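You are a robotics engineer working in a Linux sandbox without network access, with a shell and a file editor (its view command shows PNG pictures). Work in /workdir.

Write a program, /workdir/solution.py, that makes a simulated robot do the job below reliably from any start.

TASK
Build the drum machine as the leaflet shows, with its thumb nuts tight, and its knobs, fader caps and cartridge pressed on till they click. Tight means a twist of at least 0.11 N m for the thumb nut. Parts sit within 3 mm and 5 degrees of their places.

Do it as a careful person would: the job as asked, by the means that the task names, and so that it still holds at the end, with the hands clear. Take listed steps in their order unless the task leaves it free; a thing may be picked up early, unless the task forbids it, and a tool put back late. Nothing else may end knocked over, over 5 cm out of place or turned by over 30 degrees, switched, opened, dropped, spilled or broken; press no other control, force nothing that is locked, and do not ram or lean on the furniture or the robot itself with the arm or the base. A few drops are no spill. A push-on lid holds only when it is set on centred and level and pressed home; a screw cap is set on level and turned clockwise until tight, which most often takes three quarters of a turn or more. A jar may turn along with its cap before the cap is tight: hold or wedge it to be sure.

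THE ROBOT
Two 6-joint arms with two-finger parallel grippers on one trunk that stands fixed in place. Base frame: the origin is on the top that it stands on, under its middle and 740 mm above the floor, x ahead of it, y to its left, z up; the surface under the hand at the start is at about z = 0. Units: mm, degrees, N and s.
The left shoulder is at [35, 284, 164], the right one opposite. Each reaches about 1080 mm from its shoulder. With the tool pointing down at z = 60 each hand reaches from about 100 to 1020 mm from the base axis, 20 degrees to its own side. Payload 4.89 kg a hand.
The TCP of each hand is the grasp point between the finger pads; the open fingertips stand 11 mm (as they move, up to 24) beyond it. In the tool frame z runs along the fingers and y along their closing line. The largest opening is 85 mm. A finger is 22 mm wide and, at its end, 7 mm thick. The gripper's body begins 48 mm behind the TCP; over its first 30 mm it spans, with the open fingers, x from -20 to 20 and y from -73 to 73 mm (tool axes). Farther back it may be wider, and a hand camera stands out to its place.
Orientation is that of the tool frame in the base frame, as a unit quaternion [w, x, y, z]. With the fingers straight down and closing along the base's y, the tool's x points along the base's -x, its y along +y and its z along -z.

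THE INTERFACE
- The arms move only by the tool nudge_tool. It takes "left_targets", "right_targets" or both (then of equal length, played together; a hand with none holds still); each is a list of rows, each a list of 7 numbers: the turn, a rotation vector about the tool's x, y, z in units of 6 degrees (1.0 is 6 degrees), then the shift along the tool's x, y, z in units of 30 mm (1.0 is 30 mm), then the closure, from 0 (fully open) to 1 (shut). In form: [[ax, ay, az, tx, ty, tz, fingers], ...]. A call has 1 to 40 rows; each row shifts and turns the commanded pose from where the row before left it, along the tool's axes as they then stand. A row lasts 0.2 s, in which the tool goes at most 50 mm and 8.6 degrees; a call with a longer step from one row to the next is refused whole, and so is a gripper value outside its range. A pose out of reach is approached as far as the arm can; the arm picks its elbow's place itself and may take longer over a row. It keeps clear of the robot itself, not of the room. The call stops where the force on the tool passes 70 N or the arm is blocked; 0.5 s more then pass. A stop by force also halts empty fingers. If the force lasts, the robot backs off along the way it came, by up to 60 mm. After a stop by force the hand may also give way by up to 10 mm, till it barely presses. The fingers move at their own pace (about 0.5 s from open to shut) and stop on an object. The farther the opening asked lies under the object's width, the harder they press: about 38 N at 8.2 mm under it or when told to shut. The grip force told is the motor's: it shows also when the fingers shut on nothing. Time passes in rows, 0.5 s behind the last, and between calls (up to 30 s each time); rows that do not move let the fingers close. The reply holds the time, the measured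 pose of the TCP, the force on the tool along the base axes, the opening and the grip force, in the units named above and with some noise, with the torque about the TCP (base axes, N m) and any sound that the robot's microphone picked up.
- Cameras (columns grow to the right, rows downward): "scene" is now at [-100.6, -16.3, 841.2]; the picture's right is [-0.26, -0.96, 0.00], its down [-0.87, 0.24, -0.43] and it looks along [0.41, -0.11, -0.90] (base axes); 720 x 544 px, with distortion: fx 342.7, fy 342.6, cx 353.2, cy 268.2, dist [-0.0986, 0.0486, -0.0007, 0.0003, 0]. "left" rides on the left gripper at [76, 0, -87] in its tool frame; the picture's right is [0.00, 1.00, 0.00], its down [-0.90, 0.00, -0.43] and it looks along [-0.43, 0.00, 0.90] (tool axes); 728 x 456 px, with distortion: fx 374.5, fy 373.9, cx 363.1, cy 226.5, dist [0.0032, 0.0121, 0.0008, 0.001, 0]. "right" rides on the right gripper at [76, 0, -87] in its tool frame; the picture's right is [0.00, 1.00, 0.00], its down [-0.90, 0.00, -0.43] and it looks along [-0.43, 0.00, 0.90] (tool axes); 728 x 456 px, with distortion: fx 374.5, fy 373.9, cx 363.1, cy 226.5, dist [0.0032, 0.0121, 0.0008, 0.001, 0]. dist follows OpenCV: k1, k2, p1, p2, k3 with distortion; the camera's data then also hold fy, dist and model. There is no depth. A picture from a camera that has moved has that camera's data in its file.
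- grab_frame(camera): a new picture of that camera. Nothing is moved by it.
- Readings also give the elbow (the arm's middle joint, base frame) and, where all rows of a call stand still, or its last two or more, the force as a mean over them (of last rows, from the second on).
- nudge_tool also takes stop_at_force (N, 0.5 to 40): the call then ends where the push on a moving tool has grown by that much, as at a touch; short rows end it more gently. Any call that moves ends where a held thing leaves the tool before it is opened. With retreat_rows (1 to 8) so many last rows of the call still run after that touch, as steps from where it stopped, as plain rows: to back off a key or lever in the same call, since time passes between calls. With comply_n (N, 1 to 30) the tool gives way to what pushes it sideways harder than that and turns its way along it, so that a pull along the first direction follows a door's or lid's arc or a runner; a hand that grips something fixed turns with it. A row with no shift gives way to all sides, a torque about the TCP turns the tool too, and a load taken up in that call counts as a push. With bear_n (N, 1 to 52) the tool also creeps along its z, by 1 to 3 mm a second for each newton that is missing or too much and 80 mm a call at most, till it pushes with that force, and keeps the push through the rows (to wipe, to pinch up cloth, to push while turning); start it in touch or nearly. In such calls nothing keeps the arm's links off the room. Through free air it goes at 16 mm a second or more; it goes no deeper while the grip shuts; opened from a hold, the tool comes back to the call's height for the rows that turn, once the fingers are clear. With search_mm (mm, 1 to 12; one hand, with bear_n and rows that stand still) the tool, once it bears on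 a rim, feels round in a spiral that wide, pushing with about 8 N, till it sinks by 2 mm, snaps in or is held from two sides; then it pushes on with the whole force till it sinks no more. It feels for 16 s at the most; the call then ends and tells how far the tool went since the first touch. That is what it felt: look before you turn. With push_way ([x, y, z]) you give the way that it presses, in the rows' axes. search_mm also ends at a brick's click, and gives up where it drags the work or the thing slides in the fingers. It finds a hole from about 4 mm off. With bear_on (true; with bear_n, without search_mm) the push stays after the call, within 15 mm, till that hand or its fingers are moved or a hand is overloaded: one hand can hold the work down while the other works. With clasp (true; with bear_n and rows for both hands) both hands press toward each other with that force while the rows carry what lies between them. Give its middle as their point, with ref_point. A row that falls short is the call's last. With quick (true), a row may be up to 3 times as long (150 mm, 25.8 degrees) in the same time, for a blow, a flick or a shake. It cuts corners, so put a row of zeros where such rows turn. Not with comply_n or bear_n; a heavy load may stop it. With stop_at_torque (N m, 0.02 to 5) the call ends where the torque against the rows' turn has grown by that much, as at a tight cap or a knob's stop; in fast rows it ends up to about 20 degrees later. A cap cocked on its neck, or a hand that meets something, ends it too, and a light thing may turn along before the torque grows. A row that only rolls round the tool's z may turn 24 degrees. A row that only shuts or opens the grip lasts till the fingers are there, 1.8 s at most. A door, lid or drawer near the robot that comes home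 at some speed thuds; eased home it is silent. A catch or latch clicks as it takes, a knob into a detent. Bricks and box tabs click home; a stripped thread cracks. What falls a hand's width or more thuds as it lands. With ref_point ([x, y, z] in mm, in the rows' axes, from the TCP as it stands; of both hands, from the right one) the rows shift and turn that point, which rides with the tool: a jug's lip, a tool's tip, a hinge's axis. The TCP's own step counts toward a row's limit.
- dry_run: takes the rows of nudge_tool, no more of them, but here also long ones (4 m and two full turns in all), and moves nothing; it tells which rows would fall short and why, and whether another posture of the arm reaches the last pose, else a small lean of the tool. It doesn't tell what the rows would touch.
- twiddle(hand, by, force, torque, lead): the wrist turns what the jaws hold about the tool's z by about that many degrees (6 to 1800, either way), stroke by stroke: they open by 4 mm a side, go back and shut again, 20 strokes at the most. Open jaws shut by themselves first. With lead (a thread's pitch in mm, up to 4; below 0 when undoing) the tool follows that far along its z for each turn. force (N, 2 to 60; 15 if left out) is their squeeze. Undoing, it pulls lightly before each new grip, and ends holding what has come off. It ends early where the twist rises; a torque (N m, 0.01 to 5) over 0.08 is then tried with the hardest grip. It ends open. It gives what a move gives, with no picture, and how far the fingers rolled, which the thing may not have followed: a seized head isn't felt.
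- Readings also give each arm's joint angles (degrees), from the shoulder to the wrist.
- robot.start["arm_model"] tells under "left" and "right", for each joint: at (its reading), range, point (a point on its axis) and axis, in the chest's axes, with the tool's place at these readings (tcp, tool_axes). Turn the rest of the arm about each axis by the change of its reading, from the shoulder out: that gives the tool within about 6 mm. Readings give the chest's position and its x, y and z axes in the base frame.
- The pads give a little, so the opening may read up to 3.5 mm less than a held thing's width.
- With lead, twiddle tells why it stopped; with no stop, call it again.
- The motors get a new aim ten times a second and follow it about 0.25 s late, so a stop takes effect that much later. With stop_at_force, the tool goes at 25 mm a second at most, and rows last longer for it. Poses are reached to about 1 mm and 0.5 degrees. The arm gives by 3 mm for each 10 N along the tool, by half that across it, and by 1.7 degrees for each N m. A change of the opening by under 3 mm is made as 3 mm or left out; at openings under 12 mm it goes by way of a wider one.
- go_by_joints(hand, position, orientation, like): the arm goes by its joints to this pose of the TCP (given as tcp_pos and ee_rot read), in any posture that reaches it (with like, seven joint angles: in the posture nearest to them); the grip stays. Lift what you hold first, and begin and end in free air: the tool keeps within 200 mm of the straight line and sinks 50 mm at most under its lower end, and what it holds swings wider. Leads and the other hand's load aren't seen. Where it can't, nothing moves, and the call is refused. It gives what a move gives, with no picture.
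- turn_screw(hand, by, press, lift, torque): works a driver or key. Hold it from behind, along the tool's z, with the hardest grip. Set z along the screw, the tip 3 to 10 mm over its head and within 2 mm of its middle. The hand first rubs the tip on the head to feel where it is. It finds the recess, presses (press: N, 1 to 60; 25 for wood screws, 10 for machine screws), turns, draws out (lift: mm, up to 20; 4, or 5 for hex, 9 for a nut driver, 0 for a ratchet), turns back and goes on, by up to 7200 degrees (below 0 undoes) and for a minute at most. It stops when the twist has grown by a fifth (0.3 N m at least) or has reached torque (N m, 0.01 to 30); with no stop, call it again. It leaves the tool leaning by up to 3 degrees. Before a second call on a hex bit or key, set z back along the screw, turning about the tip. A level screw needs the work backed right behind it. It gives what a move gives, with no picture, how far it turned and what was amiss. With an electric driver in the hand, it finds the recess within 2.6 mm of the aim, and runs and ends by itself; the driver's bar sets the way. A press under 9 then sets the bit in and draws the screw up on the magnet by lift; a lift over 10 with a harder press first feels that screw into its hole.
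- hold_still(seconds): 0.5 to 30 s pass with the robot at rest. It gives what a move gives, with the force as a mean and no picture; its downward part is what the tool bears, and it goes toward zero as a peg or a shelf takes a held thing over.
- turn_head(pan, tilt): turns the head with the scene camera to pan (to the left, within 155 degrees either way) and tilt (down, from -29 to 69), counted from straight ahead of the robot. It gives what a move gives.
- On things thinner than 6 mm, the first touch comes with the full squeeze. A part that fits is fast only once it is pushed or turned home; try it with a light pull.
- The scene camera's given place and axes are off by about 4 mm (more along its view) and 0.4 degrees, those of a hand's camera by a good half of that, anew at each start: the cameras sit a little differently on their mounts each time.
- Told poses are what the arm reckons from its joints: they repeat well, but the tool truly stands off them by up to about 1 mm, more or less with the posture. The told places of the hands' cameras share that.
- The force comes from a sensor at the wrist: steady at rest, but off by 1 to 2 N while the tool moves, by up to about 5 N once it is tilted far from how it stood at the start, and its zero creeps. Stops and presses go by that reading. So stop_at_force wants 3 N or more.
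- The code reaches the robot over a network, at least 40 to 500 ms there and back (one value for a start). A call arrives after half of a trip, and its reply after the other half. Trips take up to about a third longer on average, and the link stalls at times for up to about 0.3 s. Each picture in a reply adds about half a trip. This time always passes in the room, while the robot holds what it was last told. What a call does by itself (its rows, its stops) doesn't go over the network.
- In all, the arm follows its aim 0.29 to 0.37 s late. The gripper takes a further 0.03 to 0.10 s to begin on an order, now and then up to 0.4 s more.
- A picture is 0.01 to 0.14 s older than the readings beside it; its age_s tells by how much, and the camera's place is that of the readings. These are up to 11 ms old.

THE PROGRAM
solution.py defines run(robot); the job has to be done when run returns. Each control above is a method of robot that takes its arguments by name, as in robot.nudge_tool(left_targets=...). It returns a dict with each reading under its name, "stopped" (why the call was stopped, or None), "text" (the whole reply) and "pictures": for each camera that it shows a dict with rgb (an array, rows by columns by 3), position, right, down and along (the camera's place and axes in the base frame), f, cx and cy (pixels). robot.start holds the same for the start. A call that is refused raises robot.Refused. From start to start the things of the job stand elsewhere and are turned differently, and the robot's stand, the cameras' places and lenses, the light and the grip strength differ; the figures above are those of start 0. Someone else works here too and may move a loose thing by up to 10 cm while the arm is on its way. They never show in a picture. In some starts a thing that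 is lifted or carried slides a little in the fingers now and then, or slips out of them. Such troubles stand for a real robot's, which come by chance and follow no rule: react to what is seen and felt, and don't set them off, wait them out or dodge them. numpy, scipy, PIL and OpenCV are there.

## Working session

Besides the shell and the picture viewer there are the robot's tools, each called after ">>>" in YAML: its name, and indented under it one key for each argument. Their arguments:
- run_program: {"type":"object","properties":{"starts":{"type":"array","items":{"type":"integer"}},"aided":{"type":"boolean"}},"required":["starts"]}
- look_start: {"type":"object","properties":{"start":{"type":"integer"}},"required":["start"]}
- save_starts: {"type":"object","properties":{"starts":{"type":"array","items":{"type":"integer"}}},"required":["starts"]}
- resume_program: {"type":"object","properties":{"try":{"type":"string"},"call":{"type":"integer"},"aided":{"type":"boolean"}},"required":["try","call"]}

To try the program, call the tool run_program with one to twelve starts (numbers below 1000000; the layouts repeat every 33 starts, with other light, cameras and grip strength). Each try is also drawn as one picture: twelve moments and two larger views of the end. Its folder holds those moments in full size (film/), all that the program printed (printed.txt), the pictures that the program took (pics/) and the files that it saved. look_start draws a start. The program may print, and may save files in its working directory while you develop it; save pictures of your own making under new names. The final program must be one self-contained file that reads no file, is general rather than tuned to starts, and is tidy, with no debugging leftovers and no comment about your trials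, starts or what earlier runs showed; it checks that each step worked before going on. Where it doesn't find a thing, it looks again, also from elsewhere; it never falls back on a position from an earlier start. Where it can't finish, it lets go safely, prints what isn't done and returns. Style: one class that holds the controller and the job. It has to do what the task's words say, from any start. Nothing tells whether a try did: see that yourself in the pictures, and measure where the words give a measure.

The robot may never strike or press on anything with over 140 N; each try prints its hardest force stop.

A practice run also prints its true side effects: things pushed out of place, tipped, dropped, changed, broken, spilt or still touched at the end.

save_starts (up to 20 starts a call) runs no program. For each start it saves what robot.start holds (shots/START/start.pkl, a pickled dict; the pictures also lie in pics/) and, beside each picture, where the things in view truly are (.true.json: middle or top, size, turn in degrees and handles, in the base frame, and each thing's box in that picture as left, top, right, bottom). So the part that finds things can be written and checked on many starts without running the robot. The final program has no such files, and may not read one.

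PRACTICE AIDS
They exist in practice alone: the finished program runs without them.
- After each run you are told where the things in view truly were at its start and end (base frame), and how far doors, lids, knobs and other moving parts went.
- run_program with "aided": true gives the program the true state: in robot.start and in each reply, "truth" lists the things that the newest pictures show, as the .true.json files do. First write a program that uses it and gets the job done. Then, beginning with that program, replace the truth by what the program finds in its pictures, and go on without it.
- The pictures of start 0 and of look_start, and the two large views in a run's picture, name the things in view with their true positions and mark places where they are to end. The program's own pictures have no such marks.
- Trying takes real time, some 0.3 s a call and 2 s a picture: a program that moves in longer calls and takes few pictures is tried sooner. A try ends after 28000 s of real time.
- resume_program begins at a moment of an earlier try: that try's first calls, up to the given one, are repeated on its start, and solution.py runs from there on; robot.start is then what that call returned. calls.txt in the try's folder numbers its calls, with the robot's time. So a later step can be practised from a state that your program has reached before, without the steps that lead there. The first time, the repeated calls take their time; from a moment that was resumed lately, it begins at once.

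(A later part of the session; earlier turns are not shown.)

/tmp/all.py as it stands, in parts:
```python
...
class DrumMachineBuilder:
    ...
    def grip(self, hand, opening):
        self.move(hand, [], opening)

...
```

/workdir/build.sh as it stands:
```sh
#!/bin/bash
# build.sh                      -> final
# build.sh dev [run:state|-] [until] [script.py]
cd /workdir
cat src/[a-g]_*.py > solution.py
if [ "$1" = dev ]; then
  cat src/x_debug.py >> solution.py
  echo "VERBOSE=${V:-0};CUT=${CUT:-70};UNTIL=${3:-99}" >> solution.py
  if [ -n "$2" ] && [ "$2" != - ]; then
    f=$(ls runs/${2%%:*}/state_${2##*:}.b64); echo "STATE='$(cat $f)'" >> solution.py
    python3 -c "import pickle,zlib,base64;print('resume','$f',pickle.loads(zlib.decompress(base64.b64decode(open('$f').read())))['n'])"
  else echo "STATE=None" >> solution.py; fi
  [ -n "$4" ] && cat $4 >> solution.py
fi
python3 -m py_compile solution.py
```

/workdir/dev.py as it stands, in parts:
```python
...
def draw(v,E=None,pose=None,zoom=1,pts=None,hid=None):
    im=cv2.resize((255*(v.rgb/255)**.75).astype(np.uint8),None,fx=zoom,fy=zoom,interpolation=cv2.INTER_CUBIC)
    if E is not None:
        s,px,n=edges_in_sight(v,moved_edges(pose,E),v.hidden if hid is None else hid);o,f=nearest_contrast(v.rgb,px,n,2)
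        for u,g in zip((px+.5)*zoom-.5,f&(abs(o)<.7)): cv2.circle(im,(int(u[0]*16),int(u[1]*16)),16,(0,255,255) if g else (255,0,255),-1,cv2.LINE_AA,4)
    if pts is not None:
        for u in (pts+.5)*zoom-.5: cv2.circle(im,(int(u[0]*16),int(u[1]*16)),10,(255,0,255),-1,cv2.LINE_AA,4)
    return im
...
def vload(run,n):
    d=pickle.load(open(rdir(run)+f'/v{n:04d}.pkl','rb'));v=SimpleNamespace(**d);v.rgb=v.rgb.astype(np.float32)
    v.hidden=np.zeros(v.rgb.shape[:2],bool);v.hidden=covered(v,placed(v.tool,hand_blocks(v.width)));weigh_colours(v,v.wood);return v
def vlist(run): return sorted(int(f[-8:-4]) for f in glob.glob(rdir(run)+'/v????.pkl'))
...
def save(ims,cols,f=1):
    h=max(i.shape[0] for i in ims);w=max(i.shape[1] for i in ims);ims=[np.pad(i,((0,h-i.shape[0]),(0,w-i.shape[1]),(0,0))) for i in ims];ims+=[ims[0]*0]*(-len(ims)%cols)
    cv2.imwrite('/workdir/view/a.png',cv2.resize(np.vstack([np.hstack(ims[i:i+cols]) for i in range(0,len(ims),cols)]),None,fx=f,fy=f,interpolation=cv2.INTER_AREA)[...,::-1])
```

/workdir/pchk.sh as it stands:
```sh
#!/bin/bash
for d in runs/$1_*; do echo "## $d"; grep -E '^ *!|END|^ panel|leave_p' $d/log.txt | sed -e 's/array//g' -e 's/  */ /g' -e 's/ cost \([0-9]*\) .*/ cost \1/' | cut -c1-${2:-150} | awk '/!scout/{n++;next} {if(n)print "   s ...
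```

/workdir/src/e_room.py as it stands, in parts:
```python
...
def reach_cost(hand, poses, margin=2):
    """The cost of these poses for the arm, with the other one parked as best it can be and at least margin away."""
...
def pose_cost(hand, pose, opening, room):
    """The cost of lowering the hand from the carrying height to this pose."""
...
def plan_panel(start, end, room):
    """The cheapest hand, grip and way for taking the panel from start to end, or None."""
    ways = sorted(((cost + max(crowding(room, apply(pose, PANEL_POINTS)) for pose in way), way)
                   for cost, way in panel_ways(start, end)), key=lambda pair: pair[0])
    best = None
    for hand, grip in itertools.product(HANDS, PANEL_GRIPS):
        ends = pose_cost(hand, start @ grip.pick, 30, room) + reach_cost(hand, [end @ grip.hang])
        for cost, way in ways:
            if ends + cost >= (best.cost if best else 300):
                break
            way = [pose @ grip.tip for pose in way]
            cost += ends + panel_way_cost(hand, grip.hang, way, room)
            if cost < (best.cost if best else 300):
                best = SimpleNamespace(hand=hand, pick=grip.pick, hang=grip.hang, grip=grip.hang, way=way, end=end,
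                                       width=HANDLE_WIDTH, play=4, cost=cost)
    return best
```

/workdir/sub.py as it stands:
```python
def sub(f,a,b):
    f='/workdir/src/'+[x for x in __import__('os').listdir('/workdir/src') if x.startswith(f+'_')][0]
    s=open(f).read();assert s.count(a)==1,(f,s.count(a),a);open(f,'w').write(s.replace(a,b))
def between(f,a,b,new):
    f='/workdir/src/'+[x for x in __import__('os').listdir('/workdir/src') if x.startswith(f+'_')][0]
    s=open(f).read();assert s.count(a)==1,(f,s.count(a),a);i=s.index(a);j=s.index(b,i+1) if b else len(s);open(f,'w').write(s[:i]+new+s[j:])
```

```bash
cd /workdir; ./pchk.sh 045
```

```text
## runs/045_start1
 panel #32 right [ 303.7 -535.6 -0.3 0. 0. 24. ] cost 3
!DROP 13 51
 !LOST #53 0.0 [ 380.6 -373.5 106.3 3.2 12.2 12.9]
 !leave_panel #56 [22.8 22.5 50.2 0.6 -0.2 14.4] [ 320.9 -252.3 49.9 0.6 -0.1 -76.1] [([321.0, -252.0, 68.0], -76.0, 1)]
 panel #56 right [ 320.9 -252.3 49.9 0.6 -0.1 -76.1] cost 3
 !leave_panel #79 [304.2 8.8 -0.1 0.1 -0. 114.1] [ 304.6 -533.6 -0.4 0.1 0. 23.6] [([305.0, -533.0, 18.0], 23.0, 0)]
 panel #79 right [ 304.6 -533.6 -0.4 0.1 0. 23.6] cost 3
 leave_panel #109 [ 0.7 -0.5 34.1 0. 0. 0.2] [ 298. -230.2 33.9 -0.1 0. -90.3] [([299.0, -230.0, 52.0], -90.0, 0)]
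!ON 109
 panel #109 right [ 298. -230.2 33.9 -0.1 0. -90.3] cost 4
 !leave_panel #135 [306.3 9.3 0.1 0. -0. 114.9] [ 305.2 -535.8 -0.1 0.1 0. 24.4] [([305.0, -536.0, 18.0], 24.0, 0)]
 panel #135 right [ 305.2 -535.8 -0.1 0.1 0. 24.4] cost 3
!DROP 11 154
 !LOST #156 0.0 [ 460.4 -378.1 106.9 3.5 12.5 40.2]
 !leave_panel #159 [64.5 55.2 50.2 0.1 0. 41.3] [ 353.1 -295.3 49.9 0. 0.1 -49.3] [([354.0, -295.0, 68.0], -50.0, 0)]
 panel #159 right [ 353.1 -295.3 49.9 0. 0.1 -49.3] cost 2
 !leave_panel #184 [304.8 11. 0.2 0.1 -0. 115.1] [ 306.4 -535.1 -0. 0.1 0. 24.5] [([307.0, -535.0, 18.0], 24.0, 0)]
 panel #184 right [ 306.4 -535.1 -0. 0.1 0. 24.5] cost 3
 leave_panel #215 [ 0.9 -0.5 33.9 -0. -0. 0. ] [ 298. -230.9 34. -0.1 -0. -90.5] [([299.0, -231.0, 52.0], -91.0, 0)]
!ON 215
 panel #215 right [ 298. -230.9 34. -0.1 -0. -90.5] cost 4
 !leave_panel #241 [305.7 8.8 -0.1 0.1 0. 114.8] [ 304.5 -535.8 -0.1 0.1 0. 24.2] [([304.0, -536.0, 18.0], 24.0, 0)]
## runs/045_start11
   scouts 1
 panel #34 right [ 195.3 -640.7 0.9 -0. 0. 96.3] cost 8
!DROP 7 54
 !LOST #56 0.0 [ 487.7 -432.8 107.6 -3.6 -12.5 -88.7]
 !leave_panel #59 False False [([364.0, -486.0, 49.0], 177.0, 23)]
   scouts 2
 panel #63 right [ 364. -474.9 23.1 -13.6 -0.1 176.9] cost 104
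 !take_panel FAILED #65
 panel #65 right [ 364. -478.8 32.6 -22.7 0.2 176.9] cost 25
 !leave_panel #82 [212.8 61.2 30. -13.1 4.9 -77.9] [ 374.4 -511.9 30.3 -13.1 4.8 -167.8] [([374.0, -516.0, 48.0], -168.0, 14)]
 panel #82 right [ 374.4 -511.9 30.3 -13.1 4.8 -167.8] cost 24
 !leave_panel #99 False False [([396.0, -546.0, 45.0], -151.0, 11)]
   scouts 1
 panel #101 right [ 397.9 -543.7 29.9 -0.5 10.4 -150.9] cost 21
 !leave_panel #125 [331.1 -94.3 -0.2 -0.1 -0.1 173.7] [ 219. -630.3 0.2 0.1 -0.1 83.8] [([219.0, -630.0, 18.0], 84.0, 0)]
 panel #125 right [ 219. -630.3 0.2 0.1 -0.1 83.8] cost 5
 leave_panel #165 [-0.2 0.7 34. -0.2 -0.1 0.2] [ 313.6 -299.2 34.5 -0.3 0. -89.8] [([314.0, -300.0, 52.0], -90.0, 0)]
!ON 165
 panel #165 right [ 313.6 -299.2 34.5 -0.3 0. -89.8] cost 28
 !leave_panel #194 [332.8 -92.3 0.3 -0. -0. 173.1] [ 220.6 -632.2 0.5 0.1 -0.1 83.1] [([221.0, -632.0, 18.0], 83.0, 0)]
 panel #194 right [ 220.6 -632.2 0.5 0.1 -0.1 83.1] cost 4
!DROP 12 216
## runs/045_start20
 panel #32 left [ 264.3 -565.1 2.8 0.1 0. 92.8] cost 8
!DROP 9 52
 !LOST #54 0.0 [ 245.4 -356.9 107.1 3.8 -12.6 -62.1]
 !leave_panel #57 False False [([374.0, -359.0, 53.0], -161.0, 19)]
   scouts 3
 panel #67 right [ 373. -353.5 36.1 -18.6 3.2 -161.2] cost 24
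 !leave_panel #81 False False [([391.0, -378.0, 53.0], -149.0, 20)]
   scouts 3
 panel #89 right [ 388.1 -372.4 36. -19.3 2.9 -148.5] cost 24
 !leave_panel #106 False False [([399.0, -381.0, 52.0], -143.0, 17)]
   scouts 3
 panel #113 right [ 396.6 -376.3 35. -16.2 4.4 -143. ] cost 23
 !leave_panel #130 False False [([397.0, -375.0, 50.0], -143.0, 12)]
   scouts 3
 panel #138 right [ 396.6 -371.4 32.8 -8.7 7.7 -143. ] cost 22
 !leave_panel #163 [ 366.3 -50.6 -0.3 -0.1 0. -177.2] [ 264. -566.1 -0. 0.1 0. 93.1] [([265.0, -566.0, 18.0], 93.0, 0)]
 panel #163 left [ 264. -566.1 -0. 0.1 0. 93.1] cost 8
 leave_panel #198 [ 0. 0.6 34.3 -0.1 -0.1 -0.1] [ 313.8 -199.3 34.3 -0.2 -0.1 -89.9] [([314.0, -200.0, 52.0], -90.0, 0)]
!ON 198
 panel #198 left [ 313.8 -199.3 34.3 -0.2 -0.1 -89.9] cost 18
 !leave_panel #226 [ 364.2 -51. -0.4 -0. -0. -178. ] [ 263.3 -563.7 -0. 0.1 0. 92.2] [([262.0, -564.0, 18.0], 92.0, 0)]
 panel #226 left [ 263.3 -563.7 -0. 0.1 0. 92.2] cost 8
## runs/045_start22
   scouts 1
 panel #34 right [ 336.8 -585. 0.1 -0. -0. -41.5] cost 150
!DROP 9 52
 !LOST #54 0.0 [ 443.3 -468.2 106.1 -3.6 12.3 -150.1]
 !leave_panel #57 [130.9 84.8 39.2 2.2 11.1 25.4] [ 402.6 -345.8 38.8 2.1 11.1 -64.4] [([404.0, -349.0, 56.0], -64.0, 11)]
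 panel #57 right [ 402.6 -345.8 38.8 2.1 11.1 -64.4] cost 0
 !leave_panel #82 [368.7 18.8 0.3 0.1 -0. 48.5] [ 337.4 -583.9 0. 0. 0. -41.3] [([338.0, -584.0, 18.0], -41.0, 0)]
 panel #82 right [ 337.4 -583.9 0. 0. 0. -41.3] cost 42
 leave_panel #113 [ 0.5 -0.5 34. -0. -0. 0.3] [ 316.3 -215.5 34. -0.1 -0.1 -89.5] [([317.0, -215.0, 52.0], -90.0, 0)]
!ON 113
 panel #113 right [ 316.3 -215.5 34. -0.1 -0.1 -89.5] cost 3
 !leave_panel #138 [370.5 19.1 -0.1 0.1 0. 49. ] [ 337.3 -585.4 0.1 -0. 0.1 -40.8] [([338.0, -586.0, 18.0], -41.0, 0)]
   scouts 1
 panel #140 right [ 337.6 -585.1 -0.1 -0. 0. -40.7] cost 21
 !#154 nudge r [456.8, -649.4, 107.2] F [-0.2, -0.1, -0.2] w 0.0 stopped in row 8 (right hand): the held thing left the tool; the commanded pose is no
!DROP 11 155
 !LOST #157 0.0 [ 456.6 -649.4 107. 3.9 12.1 48. ]
 !leave_panel #160 [368. 18.1 0.5 0.1 0. 49.1] [ 336.7 -582.9 0.2 0. 0. -40.7] [([338.0, -583.0, 18.0], -41.0, 0)]
 panel #160 right [ 336.7 -582.9 0.2 0. 0. -40.7] cost 21
 leave_panel #193 [ 0.8 -0.3 34. -0. -0. 0.2] [ 316.7 -216.1 33.8 -0.1 -0.1 -89.5] [([318.0, -216.0, 52.0], -90.0, 0)]
!ON 193
 panel #193 right [ 316.7 -216.1 33.8 -0.1 -0.1 -89.5] cost 3
## runs/045_start25
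 panel #32 right [ 328.2 -620.3 4.2 -0. 0. 23. ] cost 2
!DROP 7 50
 !LOST #52 0.0 [ 486.5 -463.8 106.8 3.4 11.8 58.2]
 !leave_panel #55 False False [([359.0, -429.0, 50.0], -30.0, 12)]
   scouts 1
 panel #57 right [ 357.9 -424.9 35. 10. 7.6 -30. ] cost 1
 !leave_panel #82 [399.7 -11.6 0.8 -0.1 -0. 107.9] [ 328.3 -618.9 0.6 -0. -0. 22.6] [([328.0, -619.0, 18.0], 23.0, 0)]
 panel #82 right [ 328.3 -618.9 0.6 -0. -0. 22.6] cost 2
 !#96 nudge r [439.5, -544.1, 78.8] F [-0.6, 0.2, -0.5] w 0.0 stopped in row 4 (right hand): the held thing left the tool; the commanded pose is now t
 !LOST #96 0.0 [ 439.5 -544.1 78.8 2. 5.9 111.7]
 !leave_panel #99 [400.5 -9.9 0.7 -0.1 -0.1 108.3] [ 329.9 -619.4 0.5 0. -0.1 23. ] [([330.0, -620.0, 18.0], 23.0, 0)]
 panel #99 right [ 329.9 -619.4 0.5 0. -0.1 23. ] cost 2
 leave_panel #132 [ 0.7 0.5 34.2 -0.1 -0. 0.3] [ 307.4 -220.2 34.7 -0.1 0. -85.1] [([307.0, -220.0, 52.0], -85.0, 0)]
!ON 132
 panel #132 right [ 307.4 -220.2 34.7 -0.1 0. -85.1] cost 3
 !leave_panel #158 [400.7 -10.8 0.4 -0.1 -0.1 108.5] [ 328.8 -619.7 0.4 -0. -0.1 23.2] [([329.0, -620.0, 18.0], 23.0, 0)]
 panel #158 right [ 328.8 -619.7 0.4 -0. -0.1 23.2] cost 2
!DROP 14 178
 !LOST #180 0.0 [ 345.6 -350. 107.9 3.8 12.6 3.9]
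 leave_panel #183 [ 0.2 -0.7 34.5 0. 0. -0.1] [ 306.4 -220.5 34.9 0. 0.1 -85.4] [([306.0, -221.0, 52.0], -85.0, 0)]
!ON 183
 panel #183 right [ 306.4 -220.5 34.9 0. 0.1 -85.4] cost 3
## runs/045_start3
 panel #32 left [ 267.9 -470.5 -1.4 -0. -0.1 -104.7] cost 0
 !LOST #45 0.0 [ 323.8 -350.3 24.3 -0.2 -0. -15.2]
 !leave_panel #48 [445.5 -51.5 0.2 0.1 -0. -17.3] [ 263.1 -545.6 -0.4 0.1 0. -107.2] [([262.0, -545.0, 18.0], -107.0, 0)]
 !take_panel FAILED #48
 panel #48 left [ 263.1 -545.6 -0.4 0.1 0. -107.2] cost 5
!DROP 9 66
 !leave_panel #72 False False [([308.0, -241.0, 61.0], -95.0, 14)]
   scouts 1
 panel #77 right [ 307.5 -236.6 44.1 2.7 11.8 -94.8] cost 0
 !leave_panel #104 [366.9 -53.1 0.4 -0.1 -0. -17.5] [ 261.3 -467. -0.2 -0.1 0. -107.4] [([261.0, -467.0, 18.0], -108.0, 0)]
 panel #104 left [ 261.3 -467. -0.2 -0.1 0. -107.4] cost 0
 leave_panel #138 [ 0. -0.4 34.1 -0. 0. -0.3] [ 313.4 -100.2 34. -0. 0. -90.2] [([313.0, -100.0, 52.0], -90.0, 0)]
!ON 138
 panel #138 right [ 313.4 -100.2 34. -0. 0. -90.2] cost 1
 !leave_panel #164 [368.2 -48.5 -0.3 0. -0. -16.3] [ 265.7 -468.4 -0.6 0. -0. -106.3] [([266.0, -468.0, 18.0], -107.0, 0)]
 panel #164 left [ 265.7 -468.4 -0.6 0. -0. -106.3] cost 0
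!DROP 12 183
 !LOST #185 0.0 [339.9 -21.7 107.3 -3.7 11.9 -1.4]
 !leave_panel #188 [52.5 -7.6 50. 0.1 0.2 -2.2] [ 306.3 -152.7 49.7 0.1 0.2 -92.2] [([306.0, -153.0, 68.0], -92.0, 0)]
 panel #188 right [ 306.3 -152.7 49.7 0.1 0.2 -92.2] cost 0
 !leave_panel #215 [366.2 -49.1 0.4 0. 0.1 -16.8] [ 265.3 -466.4 -0.1 -0. 0.1 -106.7] [([265.0, -466.0, 18.0], -107.0, 0)]
 panel #215 left [ 265.3 -466.4 -0.1 -0. 0.1 -106.7] cost 0
```

```bash
cd /workdir; sed -n '/ panel #67 /,/ panel #89/p' runs/045_start20/log.txt | sed -e 's/array//g' -e 's/  */ /g' | cut -c1-170 | head -20;  sed -n '/ panel #113 /,/leave_panel/p' runs/045_start20/log.txt | sed -e 's/array//g' -e 's/  */ /g' | cut -c1-170 | tail -12; sed -n '/ panel #65 /,/leave_panel #99/p' runs/045_start11/log.txt | grep -B3 'in hand' | sed -e 's/array//g' -e 's/  */ /g' | cut -c1-170; cat > s1.py <<'E'
from dev import *
r='045_start20';L=[n for n in vlist(r) if 57<=n<=81];print(L)
save([draw(vload(r,n)) for n in L[-4:]],2,.8)
E
python3 s1.py
```

```text
 panel #67 right [ 373. -353.5 36.1 -18.6 3.2 -161.2] cost 24 [-132. -23. 27.8 -4.2 -0. 88.7]
 .68 nudge r [490.6, -299.5, 189.2] F [-0.1, -0.1, -0.2] w 30.0 
 .69 look r
 .70 nudge r [492.0, -299.8, 174.0] F [0.3, -0.4, 0.6] w 30.0 
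 .71 nudge r {'stop_at_force': 6.76} [491.9, -299.9, 84.3] F [0.5, 0.1, -1.2] w 30.0 
 .72 nudge r [491.9, -299.8, 84.3] F [0.3, 0.0, -1.1] w 14.8 
 .73 nudge r {'stop_at_force': 4.76} [492.3, -299.9, 76.6] F [0.7, -1.7, 0.6] w 14.8 stopped in row 4 (right hand): changed 
 .74 nudge r [492.1, -300.0, 76.8] F [-0.5, -1.9, -0.5] w 10.4 
 .75 nudge r [492.1, -299.2, 101.2] F [0.2, -0.3, -4.6] w 10.4 
 .76 nudge r [488.5, -283.6, 107.4] F [0.3, -0.6, -3.4] w 10.4 
 .77 look r
 panel in hand #77 None [([391.0, -377.0, 73.0], -148.0, 17)]
 .78 nudge r {'stop_at_force': 6.51} [489.3, -283.9, 83.6] F [0.3, -0.1, 0.9] w 9.6 stopped in row 8 (right hand): changed 
 .79 nudge r [488.5, -283.5, 83.7] F [0.6, 0.0, 0.3] w 18.8 
 .80 nudge r [487.6, -284.5, 139.2] F [0.5, 0.2, -0.2] w 18.8 
 .81 look r
 !leave_panel #81 False False [([391.0, -378.0, 53.0], -149.0, 20)]
 .82 nudge r [245.7, -384.6, 325.5] F [0.7, 0.0, -0.6] w 0.0 
 .83 nudge r [245.7, -384.3, 325.3] F [1.2, 0.3, -0.2] w 0.0 
 .84 nudge r [250.0, -382.6, 330.1] F [0.6, 0.4, -1.0] w 0.0 
 .121 nudge r [491.3, -288.7, 84.0] F [0.0, -0.5, -0.8] w 14.8 
 .122 nudge r {'stop_at_force': 4.67} [491.7, -288.6, 77.4] F [0.1, -1.3, 0.9] w 14.8 stopped in row 4 (right hand): changed 
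 .123 nudge r [491.6, -288.5, 77.6] F [-0.3, -0.5, -0.2] w 10.4 
 .124 nudge r [491.2, -287.9, 102.7] F [0.4, -0.7, -4.1] w 10.4 
 .125 nudge r [484.2, -274.0, 107.9] F [-1.5, 0.7, -3.3] w 10.4 
 .126 look r
 panel in hand #126 None [([423.0, -394.0, 70.0], -129.0, 19)]
 .127 nudge r {'stop_at_force': 6.51} [484.3, -273.9, 82.3] F [-0.5, -0.6, -1.5] w 10.0 stopped in row 8 (right hand): changed 
 .128 nudge r [484.7, -274.2, 83.6] F [-0.7, -0.8, 2.3] w 19.2 
 .129 nudge r [484.8, -274.2, 140.4] F [0.7, -0.2, -1.1] w 19.6 
 .130 look r
 !leave_panel #130 False False [([397.0, -375.0, 50.0], -143.0, 12)]
 .76 nudge r [494.8, -474.0, 92.2] F [-1.0, 0.6, -3.8] w 10.5 
 .77 nudge r [497.7, -457.0, 107.2] F [0.3, 0.1, -3.1] w 10.0 
 .78 look r
 panel in hand #78 None [([382.0, -526.0, 65.0], -162.0, 19)]
--
 .93 nudge r [497.2, -468.2, 94.7] F [-0.6, 0.7, -3.9] w 10.5 
 .94 nudge r [497.1, -456.1, 107.7] F [0.5, 0.0, -2.9] w 10.0 
 .95 look r
 panel in hand #95 None [([401.0, -550.0, 66.0], -148.0, 19)]
[57, 63, 65, 67, 69, 77, 81]
```

View /workdir/view/a.png

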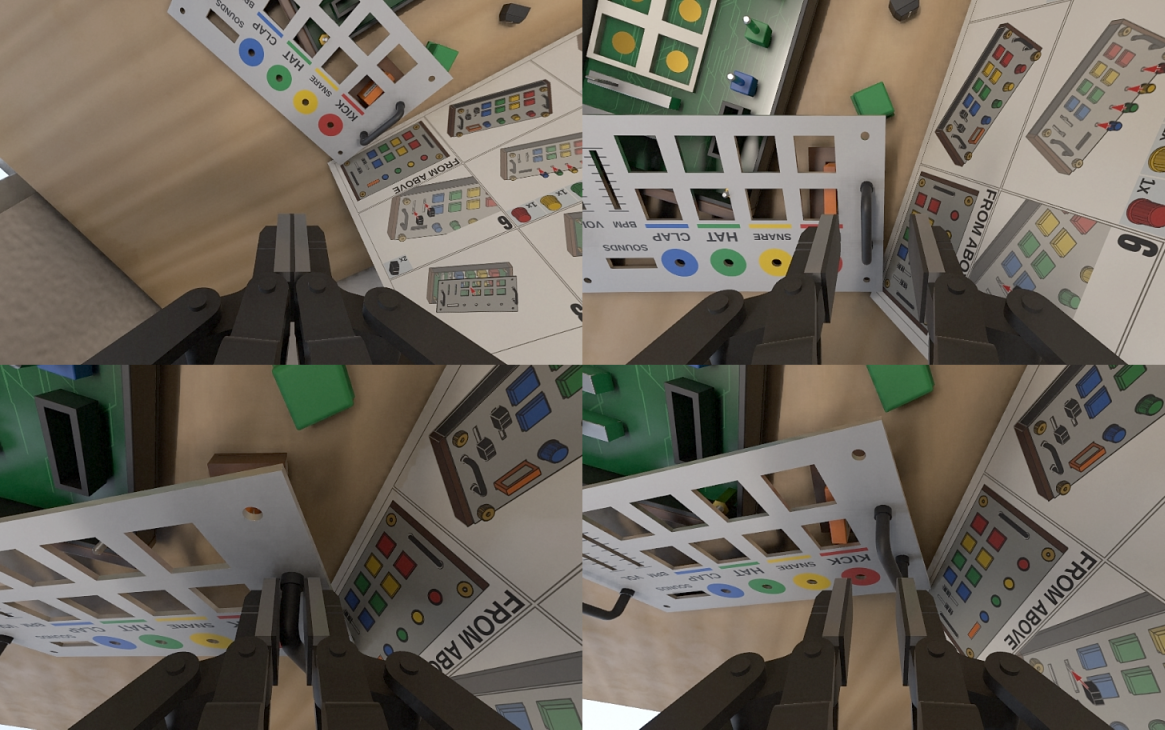

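```bash
cd /workdir && cat > s1.py <<'E'
from sub import *
sub('e','''        ends = pose_cost(hand, start @ grip.pick, 30, room) + reach_cost(hand, [end @ grip.hang])
''','''        upper_leg = 15 * max(0.0, start[2, 1] * grip.pick[1, 3])
        ends = upper_leg + pose_cost(hand, start @ grip.pick, 30, room) + reach_cost(hand, [end @ grip.hang])
''')
sub('e','''"""The cheapest hand, grip and way for taking the panel from start to end, or None."""''','''"""The cheapest hand, grip and way for taking the panel from start to end, or None.

    A panel that leans holds better by the lower leg of a handle."""''')
E
python3 s1.py; awk 'length>120' src/[a-g]*.py; ./build.sh dev
```

```text
(no output)
```

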